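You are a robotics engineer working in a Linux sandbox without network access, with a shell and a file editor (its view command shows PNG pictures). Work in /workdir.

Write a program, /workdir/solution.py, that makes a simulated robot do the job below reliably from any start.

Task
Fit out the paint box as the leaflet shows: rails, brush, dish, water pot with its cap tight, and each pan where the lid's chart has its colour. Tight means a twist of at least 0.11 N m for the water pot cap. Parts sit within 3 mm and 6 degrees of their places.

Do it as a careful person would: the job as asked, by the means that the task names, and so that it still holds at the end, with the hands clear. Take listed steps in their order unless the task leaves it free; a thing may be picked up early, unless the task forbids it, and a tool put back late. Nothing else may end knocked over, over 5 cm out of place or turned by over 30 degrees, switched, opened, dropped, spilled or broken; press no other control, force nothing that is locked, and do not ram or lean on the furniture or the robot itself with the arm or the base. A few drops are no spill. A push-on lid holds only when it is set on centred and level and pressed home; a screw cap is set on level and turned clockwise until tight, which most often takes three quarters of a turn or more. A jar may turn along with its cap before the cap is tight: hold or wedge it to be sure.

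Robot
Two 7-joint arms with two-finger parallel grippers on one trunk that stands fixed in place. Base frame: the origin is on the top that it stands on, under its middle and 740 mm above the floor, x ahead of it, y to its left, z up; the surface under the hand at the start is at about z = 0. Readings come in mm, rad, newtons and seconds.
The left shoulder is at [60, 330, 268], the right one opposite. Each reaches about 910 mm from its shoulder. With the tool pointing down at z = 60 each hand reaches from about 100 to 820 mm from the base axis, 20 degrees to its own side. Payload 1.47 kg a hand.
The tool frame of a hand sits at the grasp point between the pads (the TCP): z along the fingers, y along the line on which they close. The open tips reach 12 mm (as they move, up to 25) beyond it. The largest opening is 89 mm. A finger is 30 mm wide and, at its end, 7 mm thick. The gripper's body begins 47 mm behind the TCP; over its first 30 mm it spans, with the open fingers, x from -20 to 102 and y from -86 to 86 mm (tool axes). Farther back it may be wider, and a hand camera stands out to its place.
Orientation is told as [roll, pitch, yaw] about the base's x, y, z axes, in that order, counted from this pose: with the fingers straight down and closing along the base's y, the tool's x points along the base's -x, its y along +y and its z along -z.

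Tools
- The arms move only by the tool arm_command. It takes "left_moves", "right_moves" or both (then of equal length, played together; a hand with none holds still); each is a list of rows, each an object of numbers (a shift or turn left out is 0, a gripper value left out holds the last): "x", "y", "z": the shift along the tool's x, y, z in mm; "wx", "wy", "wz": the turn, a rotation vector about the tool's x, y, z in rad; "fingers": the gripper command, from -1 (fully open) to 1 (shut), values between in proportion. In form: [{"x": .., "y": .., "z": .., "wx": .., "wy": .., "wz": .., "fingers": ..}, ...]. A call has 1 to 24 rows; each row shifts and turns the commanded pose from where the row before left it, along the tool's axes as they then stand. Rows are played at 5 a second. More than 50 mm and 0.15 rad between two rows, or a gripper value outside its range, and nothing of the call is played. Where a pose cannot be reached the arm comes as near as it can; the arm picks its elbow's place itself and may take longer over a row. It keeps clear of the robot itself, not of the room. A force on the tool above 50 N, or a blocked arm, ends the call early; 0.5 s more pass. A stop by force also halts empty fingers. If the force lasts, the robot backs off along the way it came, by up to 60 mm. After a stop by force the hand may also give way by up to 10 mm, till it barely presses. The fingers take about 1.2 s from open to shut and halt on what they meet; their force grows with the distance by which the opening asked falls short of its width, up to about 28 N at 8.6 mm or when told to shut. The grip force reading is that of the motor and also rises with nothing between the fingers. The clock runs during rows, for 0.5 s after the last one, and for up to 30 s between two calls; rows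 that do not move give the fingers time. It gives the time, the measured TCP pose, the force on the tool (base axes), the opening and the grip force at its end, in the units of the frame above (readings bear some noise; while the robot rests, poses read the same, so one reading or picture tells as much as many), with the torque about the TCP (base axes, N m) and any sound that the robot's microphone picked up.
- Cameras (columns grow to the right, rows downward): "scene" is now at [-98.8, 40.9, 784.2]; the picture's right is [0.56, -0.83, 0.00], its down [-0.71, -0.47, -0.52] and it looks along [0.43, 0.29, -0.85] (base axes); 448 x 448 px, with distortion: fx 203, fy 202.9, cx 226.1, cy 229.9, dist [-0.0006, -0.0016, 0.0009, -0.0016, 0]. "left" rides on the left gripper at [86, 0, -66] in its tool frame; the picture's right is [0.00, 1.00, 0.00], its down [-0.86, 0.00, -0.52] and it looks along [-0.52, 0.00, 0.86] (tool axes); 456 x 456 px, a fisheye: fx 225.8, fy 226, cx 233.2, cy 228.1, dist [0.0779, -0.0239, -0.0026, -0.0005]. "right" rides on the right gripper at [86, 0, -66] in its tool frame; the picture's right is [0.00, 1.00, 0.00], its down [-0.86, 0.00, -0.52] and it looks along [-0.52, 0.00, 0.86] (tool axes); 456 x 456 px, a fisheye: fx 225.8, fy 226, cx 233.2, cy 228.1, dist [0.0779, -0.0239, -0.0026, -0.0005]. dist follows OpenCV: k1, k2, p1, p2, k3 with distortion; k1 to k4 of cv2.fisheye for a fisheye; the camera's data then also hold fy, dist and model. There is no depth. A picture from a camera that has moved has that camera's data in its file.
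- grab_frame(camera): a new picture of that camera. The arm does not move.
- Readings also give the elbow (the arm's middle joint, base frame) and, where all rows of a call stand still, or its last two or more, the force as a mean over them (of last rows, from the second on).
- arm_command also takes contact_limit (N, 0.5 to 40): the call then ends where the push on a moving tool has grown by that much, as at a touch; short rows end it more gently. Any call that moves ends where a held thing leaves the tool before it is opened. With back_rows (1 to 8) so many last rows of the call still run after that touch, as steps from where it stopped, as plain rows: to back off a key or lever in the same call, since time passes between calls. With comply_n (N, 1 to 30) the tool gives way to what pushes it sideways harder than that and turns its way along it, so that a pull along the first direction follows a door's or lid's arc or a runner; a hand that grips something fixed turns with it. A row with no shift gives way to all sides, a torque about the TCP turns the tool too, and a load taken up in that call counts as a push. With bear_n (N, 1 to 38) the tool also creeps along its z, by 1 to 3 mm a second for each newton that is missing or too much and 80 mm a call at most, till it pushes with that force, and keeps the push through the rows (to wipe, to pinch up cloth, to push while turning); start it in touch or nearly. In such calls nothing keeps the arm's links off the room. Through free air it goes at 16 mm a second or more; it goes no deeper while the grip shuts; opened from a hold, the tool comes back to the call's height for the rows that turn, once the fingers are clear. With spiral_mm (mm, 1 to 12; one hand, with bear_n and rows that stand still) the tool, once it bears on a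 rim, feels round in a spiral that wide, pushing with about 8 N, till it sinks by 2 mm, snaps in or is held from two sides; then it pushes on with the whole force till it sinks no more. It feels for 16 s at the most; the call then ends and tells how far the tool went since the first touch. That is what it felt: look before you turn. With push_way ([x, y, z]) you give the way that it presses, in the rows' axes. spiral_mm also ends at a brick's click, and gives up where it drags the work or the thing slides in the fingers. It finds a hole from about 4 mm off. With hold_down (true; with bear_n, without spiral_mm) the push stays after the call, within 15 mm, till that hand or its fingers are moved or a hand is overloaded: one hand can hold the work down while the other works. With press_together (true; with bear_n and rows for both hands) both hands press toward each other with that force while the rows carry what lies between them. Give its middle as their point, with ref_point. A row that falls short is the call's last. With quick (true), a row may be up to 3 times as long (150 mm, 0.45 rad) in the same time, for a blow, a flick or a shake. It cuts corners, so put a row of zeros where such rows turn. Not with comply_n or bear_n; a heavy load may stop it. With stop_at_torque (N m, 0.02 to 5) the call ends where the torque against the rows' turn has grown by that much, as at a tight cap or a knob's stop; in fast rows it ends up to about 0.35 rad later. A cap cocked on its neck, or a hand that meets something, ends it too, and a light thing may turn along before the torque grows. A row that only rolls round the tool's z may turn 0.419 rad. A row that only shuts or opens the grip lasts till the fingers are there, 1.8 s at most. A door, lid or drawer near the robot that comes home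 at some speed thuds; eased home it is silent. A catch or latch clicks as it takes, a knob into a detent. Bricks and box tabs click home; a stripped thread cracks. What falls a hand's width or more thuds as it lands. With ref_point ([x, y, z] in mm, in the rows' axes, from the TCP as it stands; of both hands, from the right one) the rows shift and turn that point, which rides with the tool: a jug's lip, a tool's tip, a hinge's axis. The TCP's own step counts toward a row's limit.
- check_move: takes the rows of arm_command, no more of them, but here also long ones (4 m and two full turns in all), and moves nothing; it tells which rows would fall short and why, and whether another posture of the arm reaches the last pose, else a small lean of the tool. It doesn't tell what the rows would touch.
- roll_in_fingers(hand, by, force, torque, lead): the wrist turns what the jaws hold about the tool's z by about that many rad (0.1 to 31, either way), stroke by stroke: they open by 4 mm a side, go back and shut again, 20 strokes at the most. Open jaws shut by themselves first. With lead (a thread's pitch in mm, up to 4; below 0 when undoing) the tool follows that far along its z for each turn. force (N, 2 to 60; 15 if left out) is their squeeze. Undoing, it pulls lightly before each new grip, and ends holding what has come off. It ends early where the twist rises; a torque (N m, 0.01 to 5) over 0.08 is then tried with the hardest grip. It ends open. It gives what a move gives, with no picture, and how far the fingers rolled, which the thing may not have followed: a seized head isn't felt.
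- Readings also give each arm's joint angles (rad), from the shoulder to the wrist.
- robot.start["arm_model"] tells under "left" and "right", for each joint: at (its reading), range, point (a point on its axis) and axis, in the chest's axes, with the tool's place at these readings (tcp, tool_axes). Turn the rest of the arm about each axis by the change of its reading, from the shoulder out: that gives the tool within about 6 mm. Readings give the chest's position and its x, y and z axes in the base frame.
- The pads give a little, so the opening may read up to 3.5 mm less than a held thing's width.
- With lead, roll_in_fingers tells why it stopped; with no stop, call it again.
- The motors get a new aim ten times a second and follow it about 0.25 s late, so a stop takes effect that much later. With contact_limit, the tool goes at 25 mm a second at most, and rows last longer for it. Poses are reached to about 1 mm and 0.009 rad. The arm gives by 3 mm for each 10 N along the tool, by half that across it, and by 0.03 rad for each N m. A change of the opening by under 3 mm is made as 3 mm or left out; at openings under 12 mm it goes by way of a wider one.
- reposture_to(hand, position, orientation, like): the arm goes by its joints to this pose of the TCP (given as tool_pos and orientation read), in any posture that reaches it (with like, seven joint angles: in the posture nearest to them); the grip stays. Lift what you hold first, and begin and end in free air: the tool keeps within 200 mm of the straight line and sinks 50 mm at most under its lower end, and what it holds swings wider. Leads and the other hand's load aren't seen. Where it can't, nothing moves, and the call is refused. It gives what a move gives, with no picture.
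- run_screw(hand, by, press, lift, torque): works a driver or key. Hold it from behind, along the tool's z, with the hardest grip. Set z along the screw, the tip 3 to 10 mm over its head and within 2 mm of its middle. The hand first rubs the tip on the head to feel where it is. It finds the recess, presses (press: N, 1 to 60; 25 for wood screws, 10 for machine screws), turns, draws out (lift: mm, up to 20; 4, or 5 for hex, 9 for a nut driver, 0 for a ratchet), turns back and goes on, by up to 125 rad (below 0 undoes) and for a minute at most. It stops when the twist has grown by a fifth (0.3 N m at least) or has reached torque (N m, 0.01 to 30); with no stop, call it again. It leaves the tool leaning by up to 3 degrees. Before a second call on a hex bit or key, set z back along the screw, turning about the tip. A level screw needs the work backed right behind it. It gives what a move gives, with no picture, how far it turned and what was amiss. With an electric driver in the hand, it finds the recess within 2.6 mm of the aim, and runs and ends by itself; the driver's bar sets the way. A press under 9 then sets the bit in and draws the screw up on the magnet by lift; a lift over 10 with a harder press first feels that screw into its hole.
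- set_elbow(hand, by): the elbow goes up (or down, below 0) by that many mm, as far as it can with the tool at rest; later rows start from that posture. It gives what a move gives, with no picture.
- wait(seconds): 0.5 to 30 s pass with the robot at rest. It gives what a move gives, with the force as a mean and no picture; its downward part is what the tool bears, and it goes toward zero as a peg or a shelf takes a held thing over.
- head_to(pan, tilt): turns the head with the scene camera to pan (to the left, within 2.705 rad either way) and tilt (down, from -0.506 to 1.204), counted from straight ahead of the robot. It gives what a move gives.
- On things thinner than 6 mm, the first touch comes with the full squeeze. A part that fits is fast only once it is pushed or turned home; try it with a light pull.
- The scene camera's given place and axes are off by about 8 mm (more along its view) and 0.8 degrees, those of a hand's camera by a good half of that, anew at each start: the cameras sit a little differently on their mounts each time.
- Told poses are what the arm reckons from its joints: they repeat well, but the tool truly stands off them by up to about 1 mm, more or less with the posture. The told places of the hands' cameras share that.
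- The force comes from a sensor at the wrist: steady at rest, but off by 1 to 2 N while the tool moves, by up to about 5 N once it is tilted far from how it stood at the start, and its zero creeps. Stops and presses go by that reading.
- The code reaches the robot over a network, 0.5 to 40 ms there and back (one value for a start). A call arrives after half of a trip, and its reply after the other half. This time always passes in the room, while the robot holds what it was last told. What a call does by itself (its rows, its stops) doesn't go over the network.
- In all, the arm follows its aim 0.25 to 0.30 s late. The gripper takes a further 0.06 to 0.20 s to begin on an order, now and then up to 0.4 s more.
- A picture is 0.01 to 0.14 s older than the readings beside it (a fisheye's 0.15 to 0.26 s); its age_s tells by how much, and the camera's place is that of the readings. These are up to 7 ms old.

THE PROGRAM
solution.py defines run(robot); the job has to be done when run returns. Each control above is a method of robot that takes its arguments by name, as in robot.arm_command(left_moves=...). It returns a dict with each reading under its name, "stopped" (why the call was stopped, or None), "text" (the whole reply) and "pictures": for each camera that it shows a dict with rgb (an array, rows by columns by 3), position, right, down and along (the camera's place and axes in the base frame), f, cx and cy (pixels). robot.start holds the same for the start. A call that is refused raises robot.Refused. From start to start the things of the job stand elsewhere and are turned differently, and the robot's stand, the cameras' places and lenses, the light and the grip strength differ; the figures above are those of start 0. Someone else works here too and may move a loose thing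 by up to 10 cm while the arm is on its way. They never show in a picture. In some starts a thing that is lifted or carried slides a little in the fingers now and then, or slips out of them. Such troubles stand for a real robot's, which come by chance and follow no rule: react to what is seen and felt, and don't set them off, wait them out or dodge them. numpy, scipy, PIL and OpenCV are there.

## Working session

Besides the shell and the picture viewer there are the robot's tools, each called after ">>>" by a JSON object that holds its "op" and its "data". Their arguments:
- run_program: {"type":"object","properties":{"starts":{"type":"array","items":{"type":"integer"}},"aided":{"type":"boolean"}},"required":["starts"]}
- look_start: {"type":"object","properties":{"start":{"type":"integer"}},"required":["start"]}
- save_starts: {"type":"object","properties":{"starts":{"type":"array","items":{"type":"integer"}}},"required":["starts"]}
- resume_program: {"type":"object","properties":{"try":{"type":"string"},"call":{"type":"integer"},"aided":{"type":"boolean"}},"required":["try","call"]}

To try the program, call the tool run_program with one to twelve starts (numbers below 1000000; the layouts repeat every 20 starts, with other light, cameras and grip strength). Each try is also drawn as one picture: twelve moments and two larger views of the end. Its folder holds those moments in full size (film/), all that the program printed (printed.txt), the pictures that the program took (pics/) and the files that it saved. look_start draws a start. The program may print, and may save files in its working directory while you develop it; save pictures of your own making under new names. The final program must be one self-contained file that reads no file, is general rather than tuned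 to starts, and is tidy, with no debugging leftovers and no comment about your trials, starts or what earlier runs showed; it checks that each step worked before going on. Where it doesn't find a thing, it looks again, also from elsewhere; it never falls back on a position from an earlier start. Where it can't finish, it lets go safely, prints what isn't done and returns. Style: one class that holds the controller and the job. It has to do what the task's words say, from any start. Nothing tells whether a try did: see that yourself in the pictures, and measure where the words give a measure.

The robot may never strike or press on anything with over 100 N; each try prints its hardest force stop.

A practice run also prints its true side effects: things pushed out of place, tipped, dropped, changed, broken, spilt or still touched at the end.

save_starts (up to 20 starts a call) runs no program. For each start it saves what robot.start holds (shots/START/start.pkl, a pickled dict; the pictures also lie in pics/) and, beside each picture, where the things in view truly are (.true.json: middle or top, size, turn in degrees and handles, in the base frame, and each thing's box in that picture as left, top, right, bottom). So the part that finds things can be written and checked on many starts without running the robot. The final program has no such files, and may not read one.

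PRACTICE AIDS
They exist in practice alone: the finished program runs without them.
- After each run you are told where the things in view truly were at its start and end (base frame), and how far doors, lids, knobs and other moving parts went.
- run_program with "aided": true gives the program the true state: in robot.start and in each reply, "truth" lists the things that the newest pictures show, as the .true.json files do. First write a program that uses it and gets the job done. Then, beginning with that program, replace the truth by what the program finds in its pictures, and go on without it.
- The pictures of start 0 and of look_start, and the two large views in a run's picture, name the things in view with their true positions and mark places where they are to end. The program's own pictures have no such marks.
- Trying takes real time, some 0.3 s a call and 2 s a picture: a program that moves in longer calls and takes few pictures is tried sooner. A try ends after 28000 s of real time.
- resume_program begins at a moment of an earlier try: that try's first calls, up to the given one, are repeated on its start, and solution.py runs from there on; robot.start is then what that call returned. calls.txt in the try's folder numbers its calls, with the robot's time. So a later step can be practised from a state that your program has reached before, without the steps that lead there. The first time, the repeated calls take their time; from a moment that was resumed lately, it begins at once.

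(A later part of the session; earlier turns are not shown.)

View /workdir/pics/v.png

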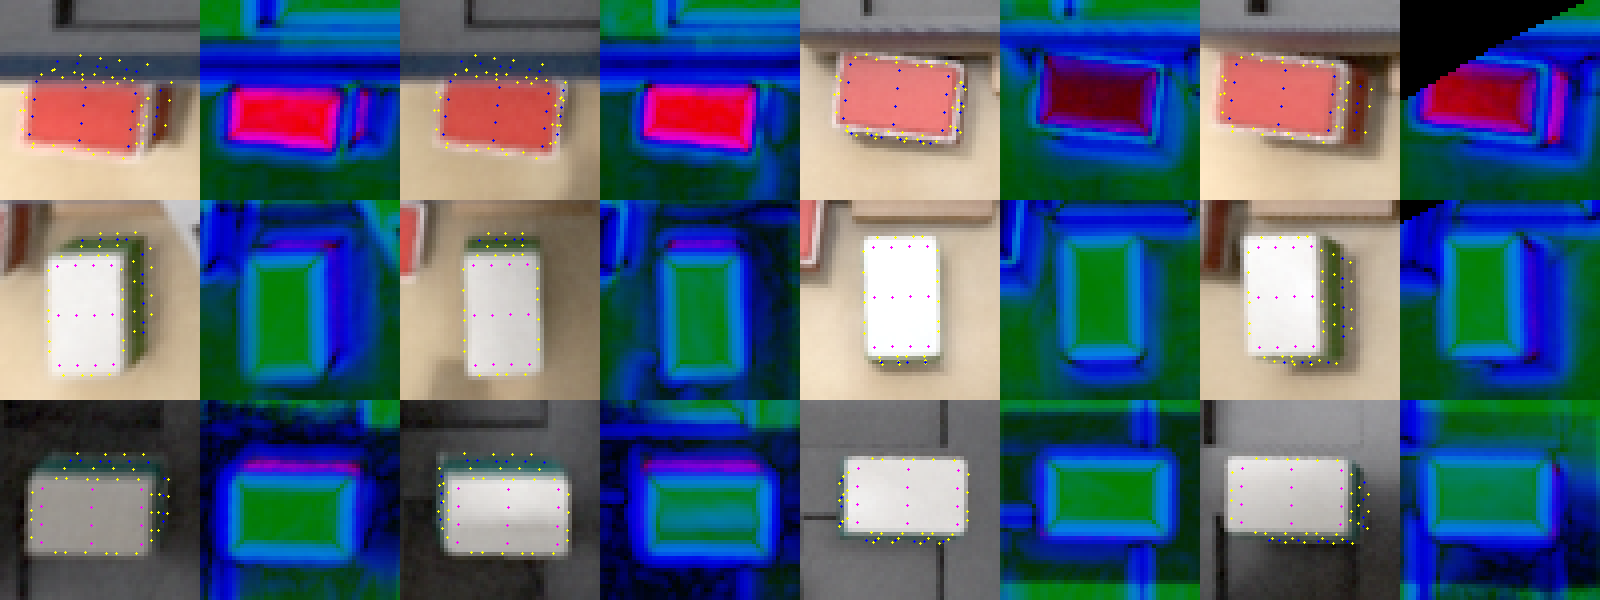

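```bash
cd /workdir; ls; ls dev; wc -l dev/p*.py dev/wrap.py; cat dev/mk.sh dev/sm.sh; cat dev/p1_head.py
```

```text
__pycache__
dev
pics
runs
shots
solution.py
start0
__pycache__
aided1.py
aided2.py
base.py
cal0.py
cal1.py
cal2.py
dims.py
geo.py
kin.py
mk.sh
off.py
old_p4.txt
p1_head.py
p2_move.py
p3_see.py
p4_job.py
pr.sh
sm.sh
t_loc.py
tr.py
v2_solution.txt
wrap.py
x_drops.py
x_finger.py
  167 dev/p1_head.py
  163 dev/p2_move.py
  238 dev/p3_see.py
  477 dev/p4_job.py
   71 dev/wrap.py
 1116 total
#!/bin/bash
cd /workdir/dev; cat p[0-9]_*.py wrap.py $@ > ../solution.py; python3 -m py_compile ../solution.py
#!/bin/bash
# short summary of a run's log
python3 - "$@" <<'PY'
import sys,re,glob
for pat in sys.argv[1:]:
  for d in sorted(glob.glob(f'/workdir/runs/{pat}*')):
    print('\n##',d.split('/')[-1],end=''); n=0
    for l in open(d+'/log.txt'):
        l=l.rstrip(); m=re.match(r'  #(\d+)',l)
        if m:
            n=m[1]
            if re.search('REFUSED|left the tool|sound|heard|blocked|force stop|above 50|short',l): print(' {#%s %s}'%(n,l.split(']')[-1][:90]),end='')
            continue
        w=l.split()
        if w[0]=='cand': continue
        if w[0]=='=====': print('\n#'+n,re.split(' <| None',l[6:])[0].replace(' of the','').replace(' rail','R'),end=':')
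        elif w[0]=='hover': print(' h',w[-2],end='')
        elif w[0]=='box': print('' if float(w[-1])>.75 else ' BOX'+w[-1],end='')
        elif w[0]=='held': print(' g%s/%s'%(w[-2][:-1],w[-1][1:]),end='')
        elif w[0]=='felt': print(' f%s,%s,%s)'%tuple(w[1:4]),end='')
        elif w[0]=='sits': print(' s%s,%s)%s'%(w[1],w[2],w[8][1:]),end='')
        else: print(' ['+l[:140]+']',end='')
    print()
PY
"""Fit out a watercolour box with the left arm, guided by its hand camera and its wrist sensor.

Lengths are in mm, angles in rad, poses are 4 x 4 matrices. A part's frame lies in the middle of its
underside. The box's frame lies in the middle of the tray, level with the floors of its pockets; x runs
along the rails, away from the pot, and y points away from the lid. A seated part's axes are the box's.
"""
import math
from types import SimpleNamespace

import cv2
import numpy as np
from scipy.ndimage import gaussian_filter1d
from scipy.spatial.transform import Rotation

QUARTER = math.pi / 2
STEP, RISE, FALL, LINE = range(4)  # edges: any change of colour, lighter outside, darker outside, white line


def frame(x=0.0, y=0.0, z=0.0, yaw=0.0):
    return shift([x, y, z, 0, 0, yaw])


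def shift(values):
    """The pose given by a translation and a rotation vector."""
    pose = np.eye(4)
    pose[:3, :3] = Rotation.from_rotvec(values[3:6]).as_matrix()
    pose[:3, 3] = values[:3]
    return pose


def between(first, second):
    """Translation and rotation vector from one pose to another, in the axes of the first."""
    step = np.linalg.inv(first) @ second
    return np.r_[step[:3, 3], Rotation.from_matrix(step[:3, :3]).as_rotvec()]


def carried(pose, points):
    return points @ pose[:3, :3].T + pose[:3, 3]


def heading(pose):
    """The yaw of a part or of the hand, taken from its y axis."""
    return math.atan2(-pose[0, 1], pose[1, 1])


def wrapped(angle, period=2 * math.pi):
    return (angle + period / 2) % period - period / 2


def rectangle(length, width, z, edge, side=0, at=(0, 0), trim=3.0, spacing=3.0):
    """Outline samples, a row each: point, outward normal, kind of edge, and the side it shows from
    (1 from outside only, -1 from inside only, 0 from anywhere)."""
    rows = []
    for sign in (-1, 1):
        for y in np.linspace(trim - width / 2, width / 2 - trim, round(width / spacing)):
            rows.append([at[0] + sign * length / 2, at[1] + y, z, sign, 0, 0, edge, side])
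        for x in np.linspace(trim - length / 2, length / 2 - trim, round(length / spacing)):
            rows.append([at[0] + x, at[1] + sign * width / 2, z, 0, sign, 0, edge, side])
    return np.array(rows, float)


def circle(radius, z, edge, side=0):
    turns = np.linspace(0, 2 * math.pi, 36, endpoint=False)
    return np.array([[radius * c, radius * s, z, c, s, 0, edge, side] for c, s in zip(np.cos(turns), np.sin(turns))])


def brush_outline():
    stations, radii = [-65, -55, -48, -44.5, -33, 20, 40, 60, 65], [0.3, 3.6, 4.3, 4.3, 5.4, 5.4, 5.1, 3.7, 2.8]
    rows = []
    for x in np.arange(-62, 63, 3.0):
        before, radius, after = np.interp([x - 0.5, x, x + 0.5], stations, radii)
        norm = math.hypot(before - after, 1)
        rows += [[x, s * radius, 5.5, (before - after) / norm, s / norm, 0, STEP, 0] for s in (-1, 1)]
    for x, radius in ((-19.5, 5.4), (-44.3, 4.2)):  # the two ends of the ferrule
        rows += [[x, radius * math.sin(a), 5.5 + radius * math.cos(a), 1, 0, 0, STEP, 0]
                 for a in np.linspace(-0.6, 0.6, 9)]
    return np.array(rows)


def placed(outline, pose):
    return np.c_[carried(pose, outline[:, :3]), outline[:, 3:6] @ pose[:3, :3].T, outline[:, 6:]]


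def surface(shape):
    """Samples all round a part, about its middle, a row each: point, run of the edge, normal of the face, and
    what shows there (0 an edge, 1 the part's colour, 2 white)."""
    def ring(outline, z, normal, shows, count):
        outline = outline[np.unique(np.linspace(0, len(outline) - 1, count).round().astype(int))]
        return [[x, y, own if z is None else z, -ny, nx, 0, *(normal or (nx, ny, 0)), shows]
                for x, y, own, nx, ny in outline[:, :5]]

    def patch(z, up, shows):
        return [[x, y, z, 1, 0, 0, 0, 0, up, shows]
                for x in np.linspace(*shape.patch[:2], 4) for y in np.linspace(-1, 1, 3) * shape.patch[2]]

    lower = (shape.outline[:, 7] == 1) & (shape.outline[:, 6] != LINE)
    top, wall = shape.outline[~lower], shape.outline[lower]
    rows = ring(top, None, (0, 0, 1), 0, 16 + len(top) // 6) + patch(shape.face, 1, 1)
    if len(wall):
        low, high = wall[0, 2], shape.face - 0.5
        foot = wall - np.pad(wall[:, 3:5], ((0, 0), (0, 6))) * low / 6
        rows += ring(wall, low, None, 0, 14) + ring(wall, high, None, 0, 14) + ring(wall, (low + high) / 2, None, 1, 20)
        rows += ring(foot, 0, (0, 0, -1), 0, 20) + patch(0, -1, 2 if shape is PAN else 1)
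    return (np.array(rows) - np.eye(10)[2] * shape.size[2] / 2).astype(np.float32)


# The kit. size: extent; face: height of the outline that shows best; turns: quarter turns after which it looks
# the same again (0: round); grip: height of the TCP over its underside; depth: how far it sinks into its seat;
# patch: where its colour shows (x from, x to, half width).
SLOTS = [-54.0, -27.0, 0.0, 27.0, 54.0]
RAIL = SimpleNamespace(
    size=(139, 36, 14), face=14.3, turns=2, grip=33.0, depth=6, patch=(-66, 66, 15),
    outline=np.vstack([rectangle(138.6, 35.9, 14.3, STEP), rectangle(138.4, 35.4, 0, STEP, 1)]
                      + [rectangle(20, 31, 14.3, STEP, at=(x, 0)) for x in SLOTS]))
BRUSH = SimpleNamespace(
    size=(130, 11, 11), face=5.5, turns=4, grip=26.5, depth=6, patch=(-17, 60, 3.5), outline=brush_outline())
PAN = SimpleNamespace(
    size=(19, 30, 12), face=11.5, turns=2, grip=32.3, depth=4, patch=(-6.5, 6.5, 12),
    outline=np.vstack([rectangle(16.7, 27.8, 11.6, STEP, spacing=2), rectangle(19, 30, 11.4, LINE, 1, trim=4),
                       rectangle(19, 30, 3.7, STEP, 1, trim=4)]))
DISH = SimpleNamespace(
    size=(50, 40, 15), face=15, turns=2, grip=31.5, depth=6, patch=(-22, 22, 17),
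    outline=np.vstack([rectangle(49.4, 39.4, 15, STEP, trim=7), rectangle(44.8, 34.8, 15, STEP, trim=7),
                       rectangle(46.7, 36.7, 0.9, STEP, 1, trim=7)]))
POT = SimpleNamespace(
    size=(40, 40, 29), face=19, turns=1, grip=34.0, depth=6, patch=(-18, 18, 18),
    outline=np.vstack([rectangle(39.8, 39.8, 19, STEP, trim=5), rectangle(39.3, 39.3, 1.7, STEP, 1, trim=5),
                       circle(10.5, 29, RISE)]))
CAP = SimpleNamespace(
    size=(30, 30, 10), face=10, turns=0, grip=28.0, depth=3, patch=(-10, 10, 10),
    outline=np.vstack([circle(14.7, 10, STEP), circle(14.7, 0.7, STEP, 1)]))

RAIL_SEATS = [(33.5, -30.0), (33.5, 30.0)]  # back, front
POT_SEAT, DISH_SEAT, BRUSH_SEAT = (-74.0, -29.0), (-74.0, 29.0), (33.5, 0.0, 14.5)
SLOT_FLOOR, TRAY_TOP, CHART_TOP, BRUSH_REST, BOARD_TOP, TABLE_TOP = 10.0, 6.0, 6.7, 4.2, -4.0, -13.0
ANY_HEIGHT = [TABLE_TOP, BOARD_TOP, 1.0, 7.0, 13.0, 19.0, 25.0]
SWATCHES = [[(33.5 + x, y) for x in SLOTS] for y in (-160.9, -111.7)]  # rows as RAIL_SEATS
CHART = SimpleNamespace(
    face=CHART_TOP, turns=4, patch=None,
    outline=np.vstack([rectangle(21.5, 32.4, CHART_TOP, RISE, at=at, spacing=6) for row in SWATCHES for at in row]))
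BOX_EXTENT = np.array([[-111.0, -208.0], [111.0, 68.0]])  # with the open lid
BOX_BLOCKS = [(0, 0, 222, 136, 0), (0, -138, 222, 140, CHART_TOP),  # floors and walls: middle, extent, top
              (-110, -70, 4, 276, 21), (110, -70, 4, 276, 21), (0, 67, 222, 4, 21), (0, -70, 222, 10, 21),
              (0, -207, 222, 4, 21)]
WHITE, GREY, HANDLE_RED, POT_BLUE = (0.95, 0.95, 0.95), (0.75, 0.75, 0.77), (0.65, 0.2, 0.17), (0.3, 0.5, 0.7)
CAP_LOOSE, CAP_TIGHT, THREAD_LEAD, CAP_TWIST = 26.0, 21.0, 3.0, 0.2

# The robot.
HAND_DOWN = np.diag([-1.0, 1.0, -1.0, 1.0])
FULL_OPENING, FINGER_REACH = 88.8, 25.2
CAMERA_DOUBT = np.array([4, 4, 4, 0.01, 0.01, 0.01, 0.01, 3, 3, 0.005])  # mount; focal length, centre, distortion
ARM_DOUBT = np.array([0.4, 0.4, 0.4, 0.0015, 0.0015, 0.0015])
# Only with its wrist folded over does the arm reach close to its own foot. These postures lead there.
FOLDING = [[0.9, -0.1, -1.1, 1.9, -0.1, 1.25, 1.5], [2.3, 0.6, -2.6, 2.3, 0.3, 1.3, 1.0],
           [2.3, 0.85, -2.6, 2.75, -1.2, 0.2, 0.8]]
FOLDED_HIGH, FOLDED_LOW = [1.54, 0.6, -2.28, 2.28, -2.68, -1.3, 0.78], [1.58, 0.5, -1.87, 2.55, -2.49, -0.86, 0.78]
SHOULDER = np.array([60.0, 330.0])
SWING_RADIUS = 215.0  # the hand passes the arm's foot no nearer than this
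TRAVEL = 72.0  # height of the TCP over the box's frame at which hand and load clear the kit
# Where the hand stands to take pictures: x, y, z and yaw in the box's frame.
CHART_STANDS = [(0, -100, 140, 0.7), (33, -115, TRAVEL, QUARTER), (50, -136, TRAVEL, 0), (33, -150, TRAVEL, -QUARTER),
                (*RAIL_SEATS[0], TRAVEL, 0)]
BOARD_STANDS = [(-190, -72, 185, 0), (-250, -97, 205, -QUARTER), (250, -97, 205, -QUARTER), (290, -72, 185, 0)]
TRAY_STANDS = [(70, -90, 120, -QUARTER), (55, -10, 130, 0)]


class PaintBoxJob:
```

```bash
cd /workdir; cat dev/p2_move.py dev/p3_see.py
```

```text
    """The arm's controller, its eyes and the steps of the job."""

    def __init__(self, robot):
        self.robot = robot
        self.reading = robot.start
        self.camera_fix = np.zeros(10)
        self.white = np.full(3, 210.0)
        self.ground = None
        self.box = None
        self.parts = []
        self.spare = None  # a pose of the hand over a spot that it has cleared

    # ---------------------------------------------------------------- moving

    def pose_of(self, arm):
        """The TCP's frame with z up and the camera on its -x side."""
        pose = frame(*self.reading[arm + '_tool_pos'])
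        pose[:3, :3] = Rotation.from_euler('xyz', self.reading[arm + '_orientation']).as_matrix()
        return pose

    @property
    def hand(self):
        return self.pose_of('left')

    @property
    def opening(self):
        return self.reading['left_opening']

    @staticmethod
    def rows(start, poses, pace, turn_pace=0.14):
        rows = []
        for goal in poses:
            way, turn = goal[:3, 3] - start[:3, 3], between(start, goal)[3:]
            count = max(1, math.ceil(np.linalg.norm(way) / pace), math.ceil(np.linalg.norm(turn) / turn_pace))
            for _ in range(count):
                after = frame(*way / count) @ start @ shift(np.r_[0, 0, 0, turn / count])
                step = between(start @ HAND_DOWN, after @ HAND_DOWN)
                rows.append(dict(zip(('x', 'y', 'z', 'wx', 'wy', 'wz'), step.tolist())))
                start = after
        return rows

    def play(self, rows, arm='left', **options):
        """Play rows; False if something stopped them."""
        for first in range(0, len(rows), 24):
            self.reading = self.robot.arm_command(**{arm + '_moves': rows[first:first + 24]}, **options)
            if self.reading['stopped']:
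                return False
        return True

    def move(self, *poses, pace=45.0, opening=None, rest=0, **options):
        rows = self.rows(self.hand, poses, pace) + [{}] * rest
        if opening is not None:
            rows[0] = dict(rows[0], fingers=1 - 2 * min(opening / FULL_OPENING, 1))
        return self.play(rows, **options)

    def set_fingers(self, opening):
        self.move(opening=opening, rest=1)

    def bear(self, force):
        self.move(rest=2, bear_n=force)

    def level(self, pose, height=TRAVEL):
        """The upright pose over a pose, at a height over the box's frame."""
        return frame(*pose[:2, 3], self.box[2, 3] + height, heading(pose))

    def lift(self):
        """Go straight up to where the hand can travel."""
        rise = self.box[2, 3] + TRAVEL - self.hand[2, 3]
        if rise > 3:
            self.move(frame(z=min(rise, 8)) @ self.hand, self.level(self.hand), pace=15, rest=1)

    @staticmethod
    def wound(pose):
        """The hand's yaw, counted so that it stays within the range of the wrist."""
        middle = math.atan2(*(pose[:2, 3] - SHOULDER)[::-1]) + 0.9
        return middle + wrapped(heading(pose) - middle)

    def route(self, start, goal):
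        """Poses on the way to a goal, bowed out round the arm's own foot."""
        ends = np.array([start[:3, 3], goal[:3, 3]]) - [*SHOULDER, 0]
        radii = np.linalg.norm(ends[:, :2], axis=1)
        yaw, turn = self.wound(start), self.wound(goal) - self.wound(start)
        distance = np.linalg.norm(ends[1] - ends[0])
        length = 0.7 * np.linalg.norm((ends[1] - ends[0])[:2]) + 100 * abs(turn)
        poses = []
        for share in np.linspace(0, 1, 1 + math.ceil(max(distance / 34, abs(turn) / 0.135)))[1:-1]:
            spot = ends[0] + share * (ends[1] - ends[0])
            least = min(SWING_RADIUS, radii[0] + share * length, radii[1] + (1 - share) * length)
            spot[:2] *= max(1, least / np.linalg.norm(spot[:2]))
            poses.append(frame(*spot + [*SHOULDER, 0], yaw + share * turn))
        return poses + [goal]

    def travel(self, goal, opening=None):
        """Go to a pose over the kit and come to rest there; False if the hand did not get there."""
        self.move(*self.route(self.hand, goal), opening=opening, rest=2)
        error = between(self.hand, goal)
        return np.linalg.norm(error[:3]) < 5 and np.linalg.norm(error[3:]) < 0.05

    def reaches(self, goal):
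        """Whether the arm can get down to a pose from where it is, with some room to spare."""
        over = self.level(goal)
        inward = (SHOULDER - goal[:2, 3]) / np.linalg.norm(SHOULDER - goal[:2, 3])
        poses = self.route(self.hand, over)[::4] + [over, goal, frame(*6 * inward) @ goal]
        return 'every row is in reach' in self.robot.check_move(left_moves=self.rows(self.hand, poses, 500, 1.5))['text']

    def take_posture(self, pose, joints):
        angles = Rotation.from_matrix(pose[:3, :3]).as_euler('xyz')
        self.reading = self.robot.reposture_to(hand='left', position=pose[:3, 3].tolist(),
                                               orientation=angles.tolist(), like=list(joints))

    def hand_at(self, joints):
        """Where the left hand stands at these joint angles."""
        model, pose = self.robot.start['arm_model']['left'], frame(*self.robot.start['chest position'])
        for axis, point, zero, angle in zip(model['axis'], np.array(model['point']), model['at'], joints):
            pose = pose @ shift(np.r_[point, np.multiply(axis, angle - zero)]) @ frame(*-point)
        tool = frame(*model['tcp'])
        tool[:3, :3] = np.transpose(model['tool_axes'])
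        return pose @ tool @ HAND_DOWN

    def get_ready(self):
        """Take the right arm out of the way and fold the left wrist over, high above the table."""
        self.play(self.rows(self.pose_of('right'), [frame(400, -250, 320)], 45), arm='right')
        self.travel(frame(330, 450, 330, -0.52), FULL_OPENING)
        for joints in FOLDING:
            self.take_posture(self.hand_at(joints), joints)
        self.take_posture(frame(290, 400, 260, 1.75), FOLDED_HIGH)

    def centre_arm(self):
        """Come back in front of the shoulder and undo the drift of the elbow."""
        middle = frame(*SHOULDER + [240, 0], self.box[2, 3] + 97, QUARTER)
        self.lift()
        self.move(*self.route(self.hand, middle))
        if np.abs(np.subtract(self.reading['left_joint angles'], FOLDED_LOW)).max() > 0.15:
            try:
                self.take_posture(middle, FOLDED_LOW)
            except self.robot.Refused:
                self.move(frame(z=120) @ middle)
                self.take_posture(frame(z=120) @ middle, FOLDED_HIGH)

    def look(self):
        picture = self.robot.grab_frame(camera='left')['pictures']['left']
        camera = frame(*picture['position'])
        camera[:3, :3] = np.column_stack([picture['right'], picture['down'], picture['along']])
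        return SimpleNamespace(
            image=np.asarray(picture['rgb'], np.float32), camera=camera, tool=self.hand @ HAND_DOWN,
            opening=self.opening, dist=picture['dist'], centre=np.array([picture['cx'], picture['cy']]),
            focal=np.array([picture['f'], picture['fy']]))

    def look_from(self, stands):
        """Pictures from hand poses given in the box's frame."""
        views = []
        for stand in stands:
            self.travel(self.box @ frame(*stand), FULL_OPENING)
            views.append(self.look())
        return views


    def look_round(self, pose):
        """Close pictures of a spot from four sides."""
        x, y = between(self.box, pose)[:2]
        lane = np.clip(y + 45, -45, 0)
        return self.look_from([(x + along, lane - across, 100, 0)
                               for along, across in ((0, 100), (0, 0), (120, 0), (120, 100))])
    # ---------------------------------------------------------------- seeing

    def project(self, view, points, fix=None):
        """Pixels of points in the base frame, through the fisheye with the corrections found for it."""
        fix = self.camera_fix if fix is None else fix
        local = carried(np.linalg.inv(view.camera @ shift(fix)), points)
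        radius = np.hypot(local[..., 0], local[..., 1]) + 1e-9
        angle = np.minimum(np.arctan2(radius, local[..., 2]), 1.4)
        k1, k2, k3, k4 = view.dist
        scale = angle * np.polyval([k4, k3, k2, k1 + fix[9], 1], angle ** 2) * (1 + fix[6]) / radius
        return view.centre + fix[7:9] + view.focal * local[..., :2] * scale[..., None]

    def in_sight(self, view, points, pixels):
        """Which points lie within the picture and are not hidden by the hand."""
        size = view.image.shape[0]
        seen = (np.linalg.norm(pixels - view.centre, axis=-1) < 0.53 * size)
        seen &= (pixels.min(-1) > 4) & (pixels.max(-1) < size - 5)
        to_tool = np.linalg.inv(view.tool)
        eye = (to_tool @ view.camera @ shift(self.camera_fix))[:3, 3]
        rays = carried(to_tool, points) - eye
        for finger_x in (16, 0, -16):
            share = (finger_x - eye[0]) / np.minimum(rays[..., 0], -1e-6)
            beside = np.abs(eye[1] + share * rays[..., 1]) - view.opening / 2
            above = FINGER_REACH + 1 - eye[2] - share * rays[..., 2]
            seen &= ~((share < 1) & ((above > 55) | (above > 0) & (beside > -1) & (beside < 12 + above)))
        return seen

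    @staticmethod
    def sample(view, pixels):
        pixels = pixels.astype(np.float32)
        return cv2.remap(view.image, pixels[..., 0], pixels[..., 1], cv2.INTER_LINEAR, borderMode=cv2.BORDER_REPLICATE)

    def trace(self, view, outline, pose):
        """The visible samples of an outline: their pixels, normals in the picture, and how they move with the pose."""
        points, normals = np.split(placed(outline, pose)[:, :6], 2, axis=1)
        sight = view.camera[:3, 3] - points
        sight /= np.linalg.norm(sight, axis=1, keepdims=True)
        pixels = self.project(view, points)
        keep = self.in_sight(view, points, pixels) & (sight[:, 2] > 0.45)
        keep &= (outline[:, 7] == 0) | (outline[:, 7] * (sight * normals).sum(1) > 0.2)
        points, normals, pixels, outline = points[keep], normals[keep], pixels[keep], outline[keep]
        along = self.project(view, points + 0.1 * np.cross(pose[:3, 2], normals)) - pixels
        across = along[:, ::-1] * [-1, 1] / np.linalg.norm(along, axis=1, keepdims=True)
        moved = [self.project(view, carried(pose @ shift(step), outline[:, :3])) for step in 1e-4 * np.eye(6)]
        rates = ((np.array(moved) - pixels) * across).sum(2).T / 1e-4
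        return SimpleNamespace(keep=keep, pixels=pixels, across=across, rates=rates, edges=outline[:, 6].astype(int))

    def responses(self, view, trace, reach):
        """How strongly each sample's kind of edge shows along its normal, in quarter pixels up to reach."""
        steps = np.arange(-4 * reach - 12, 4 * reach + 13) / 4
        if not len(trace.pixels):
            return np.zeros((0, len(steps) - 24))
        colours = self.sample(view, trace.pixels[:, None] + steps[:, None] * trace.across[:, None])
        colours /= colours.mean((1, 2), keepdims=True) + 25
        slope = 4 * gaussian_filter1d(colours, 3, axis=1, order=1)
        ridge = -40 * gaussian_filter1d(colours.min(2), 4.5, axis=1, order=2)
        kinds = np.array([np.sqrt((slope ** 2).mean(2)), slope.mean(2), -slope.mean(2), ridge])
        return np.maximum(kinds[trace.edges, np.arange(len(colours)), 12:-12], 0)

    def misses(self, view, trace, reach=2):
        """Pixels from each sample to the edge next to it; NaN where there is none."""
        strength = self.responses(view, trace, reach)
        before, middle, after = strength[:, :-2], strength[:, 1:-1], strength[:, 2:]
        offsets = np.arange(1 - 4 * reach, 4 * reach) / 4 + (after - before) / (2 * middle - before - after + 1e-9) / 8
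        merit = np.where((middle > before) & (middle >= after) & (middle > 0.025), middle / (1 + offsets ** 2), 0)
        best = np.arange(len(merit)), merit.argmax(1)
        return np.where(merit[best] > 0, offsets[best], np.nan)

    def align(self, view, outline, pose, spread):
        """The pose within the spread (six half ranges in the pose's axes) whose outline lies best on edges."""
        trace = self.trace(view, outline, pose)
        if len(trace.rates) < 12:
            return pose
        reach = math.ceil((np.abs(trace.rates) @ spread).max()) + 1
        strength = self.responses(view, trace, reach)
        counts = np.ceil(np.sqrt((trace.rates ** 2).mean(0)) * spread / 0.5).astype(int)
        axes = [np.linspace(-half, half, 2 * count + 1) for half, count in zip(spread, counts)]
        trials = np.stack(np.meshgrid(*axes), -1).reshape(-1, 6)
        scores = sum(row[np.rint(4 * (trials @ rate + reach)).astype(int)]
                     for row, rate in zip(strength / (strength + 0.08), trace.rates))
        return pose @ shift(trials[scores.argmax()])

    def fit(self, view, outline, pose, spread, slack=(0, 0, 0, 0, 0, 0)):
        """Align an outline and refine its pose; slack frees further axes a little in the refinement alone.
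        Returns the pose and the share of the outline that lies on edges."""
        start = pose = self.align(view, outline, pose, np.array(spread, float))
        stiffness = np.diag(1 / (np.maximum(spread, slack) + 1e-6) ** 2)
        for _ in range(4):
            trace = self.trace(view, outline, pose)
            if len(trace.rates) < 12:
                return pose, 0.0
            misses = self.misses(view, trace)
            found = np.isfinite(misses)
            rates, misses = trace.rates[found], misses[found]
            weighted = rates.T / (0.5 + 2 * misses ** 2)
            step = np.linalg.solve(weighted @ rates + stiffness, weighted @ misses + stiffness @ between(pose, start))
            pose = pose @ shift(step)
        return pose, float((np.abs(misses - rates @ step) < 0.8).sum() / len(found))

    @staticmethod
    def tint(colours):
        """Colours with the light's strength taken out."""
        colours = np.asarray(colours) + 0.02
        return colours / np.linalg.norm(colours, axis=-1, keepdims=True)

    def colour_at(self, view, pose, patch):
        """The median colour of a level patch (x from, x to, half width), white balanced; None if out of sight."""
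        x, y = np.meshgrid(np.linspace(patch[0], patch[1], 9), np.linspace(-patch[2], patch[2], 9))
        points = carried(pose, np.dstack([x, y, 0 * x]))
        pixels = self.project(view, points)
        colours = self.sample(view, pixels)[self.in_sight(view, points, pixels)]
        return np.median(colours, axis=0) / self.white if len(colours) > 20 else None

    def plan(self, views, z, low, high):
        """The pictures laid flat on a level plane, a pixel to the mm: the run of their edges and their tints."""
        x, y = np.meshgrid(np.arange(low[0], high[0]), np.arange(low[1], high[1]))
        points = np.dstack([x, y, np.full_like(x, z)])
        runs, layers, total = 0, [], 1e-6
        for view in views:
            pixels = self.project(view, points)
            image = self.sample(view, pixels)
            sight = view.camera[:3, 3] - points
            steep = sight[..., 2] / np.linalg.norm(sight, axis=2)
            weight = self.in_sight(view, points, pixels) * np.maximum(steep - 0.45, 0) ** 3
            smooth = cv2.GaussianBlur(np.log(image + 25), (0, 0), 0.6)
            gx, gy = (cv2.Sobel(smooth, -1, *order, scale=1 / 8) for order in ((1, 0), (0, 1)))
            tensor = np.dstack([(gx * gx - gy * gy).mean(2), (2 * gx * gy).mean(2), (gx * gx + gy * gy).mean(2)])
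            tensor = cv2.GaussianBlur(tensor, (0, 0), 0.8)
            runs = runs + weight[..., None] * tensor[..., :2] / (tensor[..., 2:] + 0.04 * np.sqrt(tensor[..., 2:]) + 1e-4)
            layers.append((weight, np.float32(image / self.white)))
            total = total + weight
        return SimpleNamespace(z=z, low=np.array(low), runs=(runs / total[..., None]).astype(np.float32),
                               layers=[(np.float32(weight / total), colours) for weight, colours in layers])

    def likeness(self, plan, colour):
        """How much each spot of a plan looks like a colour, by its tint and by its lightness among what is round it."""
        like = 0
        for weight, colours in plan.layers:
            light = cv2.blur(np.linalg.norm(colours, axis=2), (2, 2)) + 1e-3
            light /= cv2.dilate(light, np.ones((25, 25)))
            unlike = (1 - self.tint(colours) @ self.tint(colour)) / 0.025
            unlike += np.log((light + 0.1) / (np.linalg.norm(colour) / 1.7 + 0.1)) ** 2
            like = like + weight * (np.exp(-unlike) + 1e-3)
        return np.float32(like)

    def candidates(self, plan, shape, colour, count):
        """The poses in a plan that are most like an upright shape of that colour, best first."""
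        outline = shape.outline[(shape.outline[:, 7] == 0) & (np.abs(shape.outline[:, 2] - shape.face) < 1)]
        middle = frame(*-outline[:, :3].mean(0))
        outline = placed(outline, middle)
        half = math.ceil(np.linalg.norm(outline[:, :2], axis=1).max()) + 1
        like = None if colour is None else self.likeness(plan, colour)
        yaws = np.arange(0, shape.turns * QUARTER + 1e-6, min(4 / half, 0.2))
        y, x = np.mgrid[-half:half + 1, -half:half + 1]
        scores = []
        for yaw in yaws:
            turned = placed(outline, frame(half, half, 0, yaw))
            doubled = (turned[:, 3] + 1j * turned[:, 4]) ** 2 / len(turned)
            kernel = np.zeros(x.shape, complex)
            np.add.at(kernel, tuple(np.rint(turned[:, 1::-1]).astype(int).T), doubled)
            score = cv2.filter2D(plan.runs[..., 0], -1, kernel.real) + cv2.filter2D(plan.runs[..., 1], -1, kernel.imag)
            if colour is not None:
                local = (x + 1j * y) * np.exp(-1j * yaw)
                inside = (local.real > shape.patch[0]) & (local.real < shape.patch[1]) & (abs(local.imag) < shape.patch[2])
                score *= cv2.filter2D(like, -1, inside / inside.sum())
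            scores.append(score)
        best, turn = np.max(scores, axis=0), np.argmax(scores, axis=0)
        found = []
        for _ in range(count):
            _, score, _, spot = cv2.minMaxLoc(best)
            found.append((score, frame(*(plan.low + spot), plan.z, yaws[turn[spot[::-1]]]) @ middle))
            cv2.circle(best, spot, 15, -1, -1)
        return found

    @staticmethod
    def judge(maps, samples, spots, turns):
        """How well a part's edges and colours fit the pictures, for many places of its middle and many turns."""
        points, runs, normals = (turns.astype(np.float32).transpose(1, 0, 2) @ samples[:, k:k + 3].T for k in (0, 3, 6))
        points += spots.T[..., None]
        kinds = np.eye(3, dtype=np.float32)[samples[:, 9].astype(int)]
        found, shown = 0, 0
        for eye, image in maps:
            sight = eye[:, None, None] - points
            slope = sight[:2] / sight[2]
            values = cv2.remap(image, *(eye[:2, None, None] - slope * eye[2]), cv2.INTER_LINEAR)
            a, b = runs[:2] - slope * runs[2]
            edge = (values[..., 0] * (b * b - a * a) - values[..., 1] * 2 * a * b) / (a * a + b * b + 1e-3)
            weight = np.clip((normals * sight).sum(0) / sight[2], 0, 0.6) * (values[..., 3] > 0)
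            found += weight * (edge * kinds[:, 0] + values[..., 2] * kinds[:, 1] + values[..., 3] * kinds[:, 2])
            shown += weight
        found, shown = found @ kinds, shown @ kinds
        edges, colour = (found[:, :2] / (shown[:, :2] + 0.06 * kinds.sum(0)[:2])).T
        return np.maximum(edges, 0) * np.sqrt(colour * found[:, 1:].sum(1) / (shown[:, 1:].sum(1) + 1))

    def box_outline(self):
        """The chart's swatches and the far walls of the empty pockets."""
        pieces = [CHART.outline]
        for part in self.parts:
            if part.seat[2, 3] == 0 and not part.seated:
                length, width = np.add(part.shape.size[:2], 1)
                pieces += [rectangle(length, width, z, edge, -1, part.seat[:2, 3], spacing=5)
                           for z, edge in ((TRAY_TOP, RISE), (0, FALL))]
        return np.vstack(pieces)

    def calibrate(self, views):
        """Find the camera's true mount and lens, and the box's pose, from several views of the chart."""
        sightings = []
        for view in views:
            pose, support = self.fit(view, CHART.outline, self.box, (9, 9, 0, 0, 0, 0), (9, 9, 9, 0.03, 0.03, 0.03))
            trace = self.trace(view, CHART.outline, pose)
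            misses = self.misses(view, trace)
            good = np.abs(misses) < 1.2
            if support > 0.6 and good.sum() > 40:
                sightings.append((view, CHART.outline[trace.keep][good, :3], trace.across[good],
                                  (trace.pixels + misses[:, None] * trace.across)[good]))
        if len(sightings) < 3:
            raise RuntimeError('the chart could not be measured')

        def errors(sighting, values):
            view, points, across, pixels = sighting
            return ((self.project(view, carried(self.box @ frame(*values[10:12], 0, values[12]), points), values[:10])
                     - pixels) * across).sum(1)

        doubt = np.r_[CAMERA_DOUBT, 50, 50, 1, np.tile(ARM_DOUBT, len(sightings))]
        values = np.r_[self.camera_fix, np.zeros(len(doubt) - 10)]
        for _ in range(6):
            normal, pull = np.diag(doubt ** -2), values / doubt ** 2
            for index, sighting in enumerate(sightings):
                own = 13 + 6 * index + np.arange(6)  # each view's share of the arm's own error
                local = values[:13] + np.r_[values[own], np.zeros(7)]
                error = errors(sighting, local)
                rates = np.zeros((len(error), len(values)))
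                rates[:, :13] = np.transpose([errors(sighting, local + step) - error for step in 1e-5 * np.eye(13)]) / 1e-5
                rates[:, own] = rates[:, :6]
                weighted = rates.T / (0.1 + error ** 2)
                normal, pull = normal + weighted @ rates, pull + weighted @ error
            values -= np.linalg.solve(normal, pull)
        self.camera_fix, self.box = values[:10], self.box @ frame(*values[10:12], 0, values[12])
```

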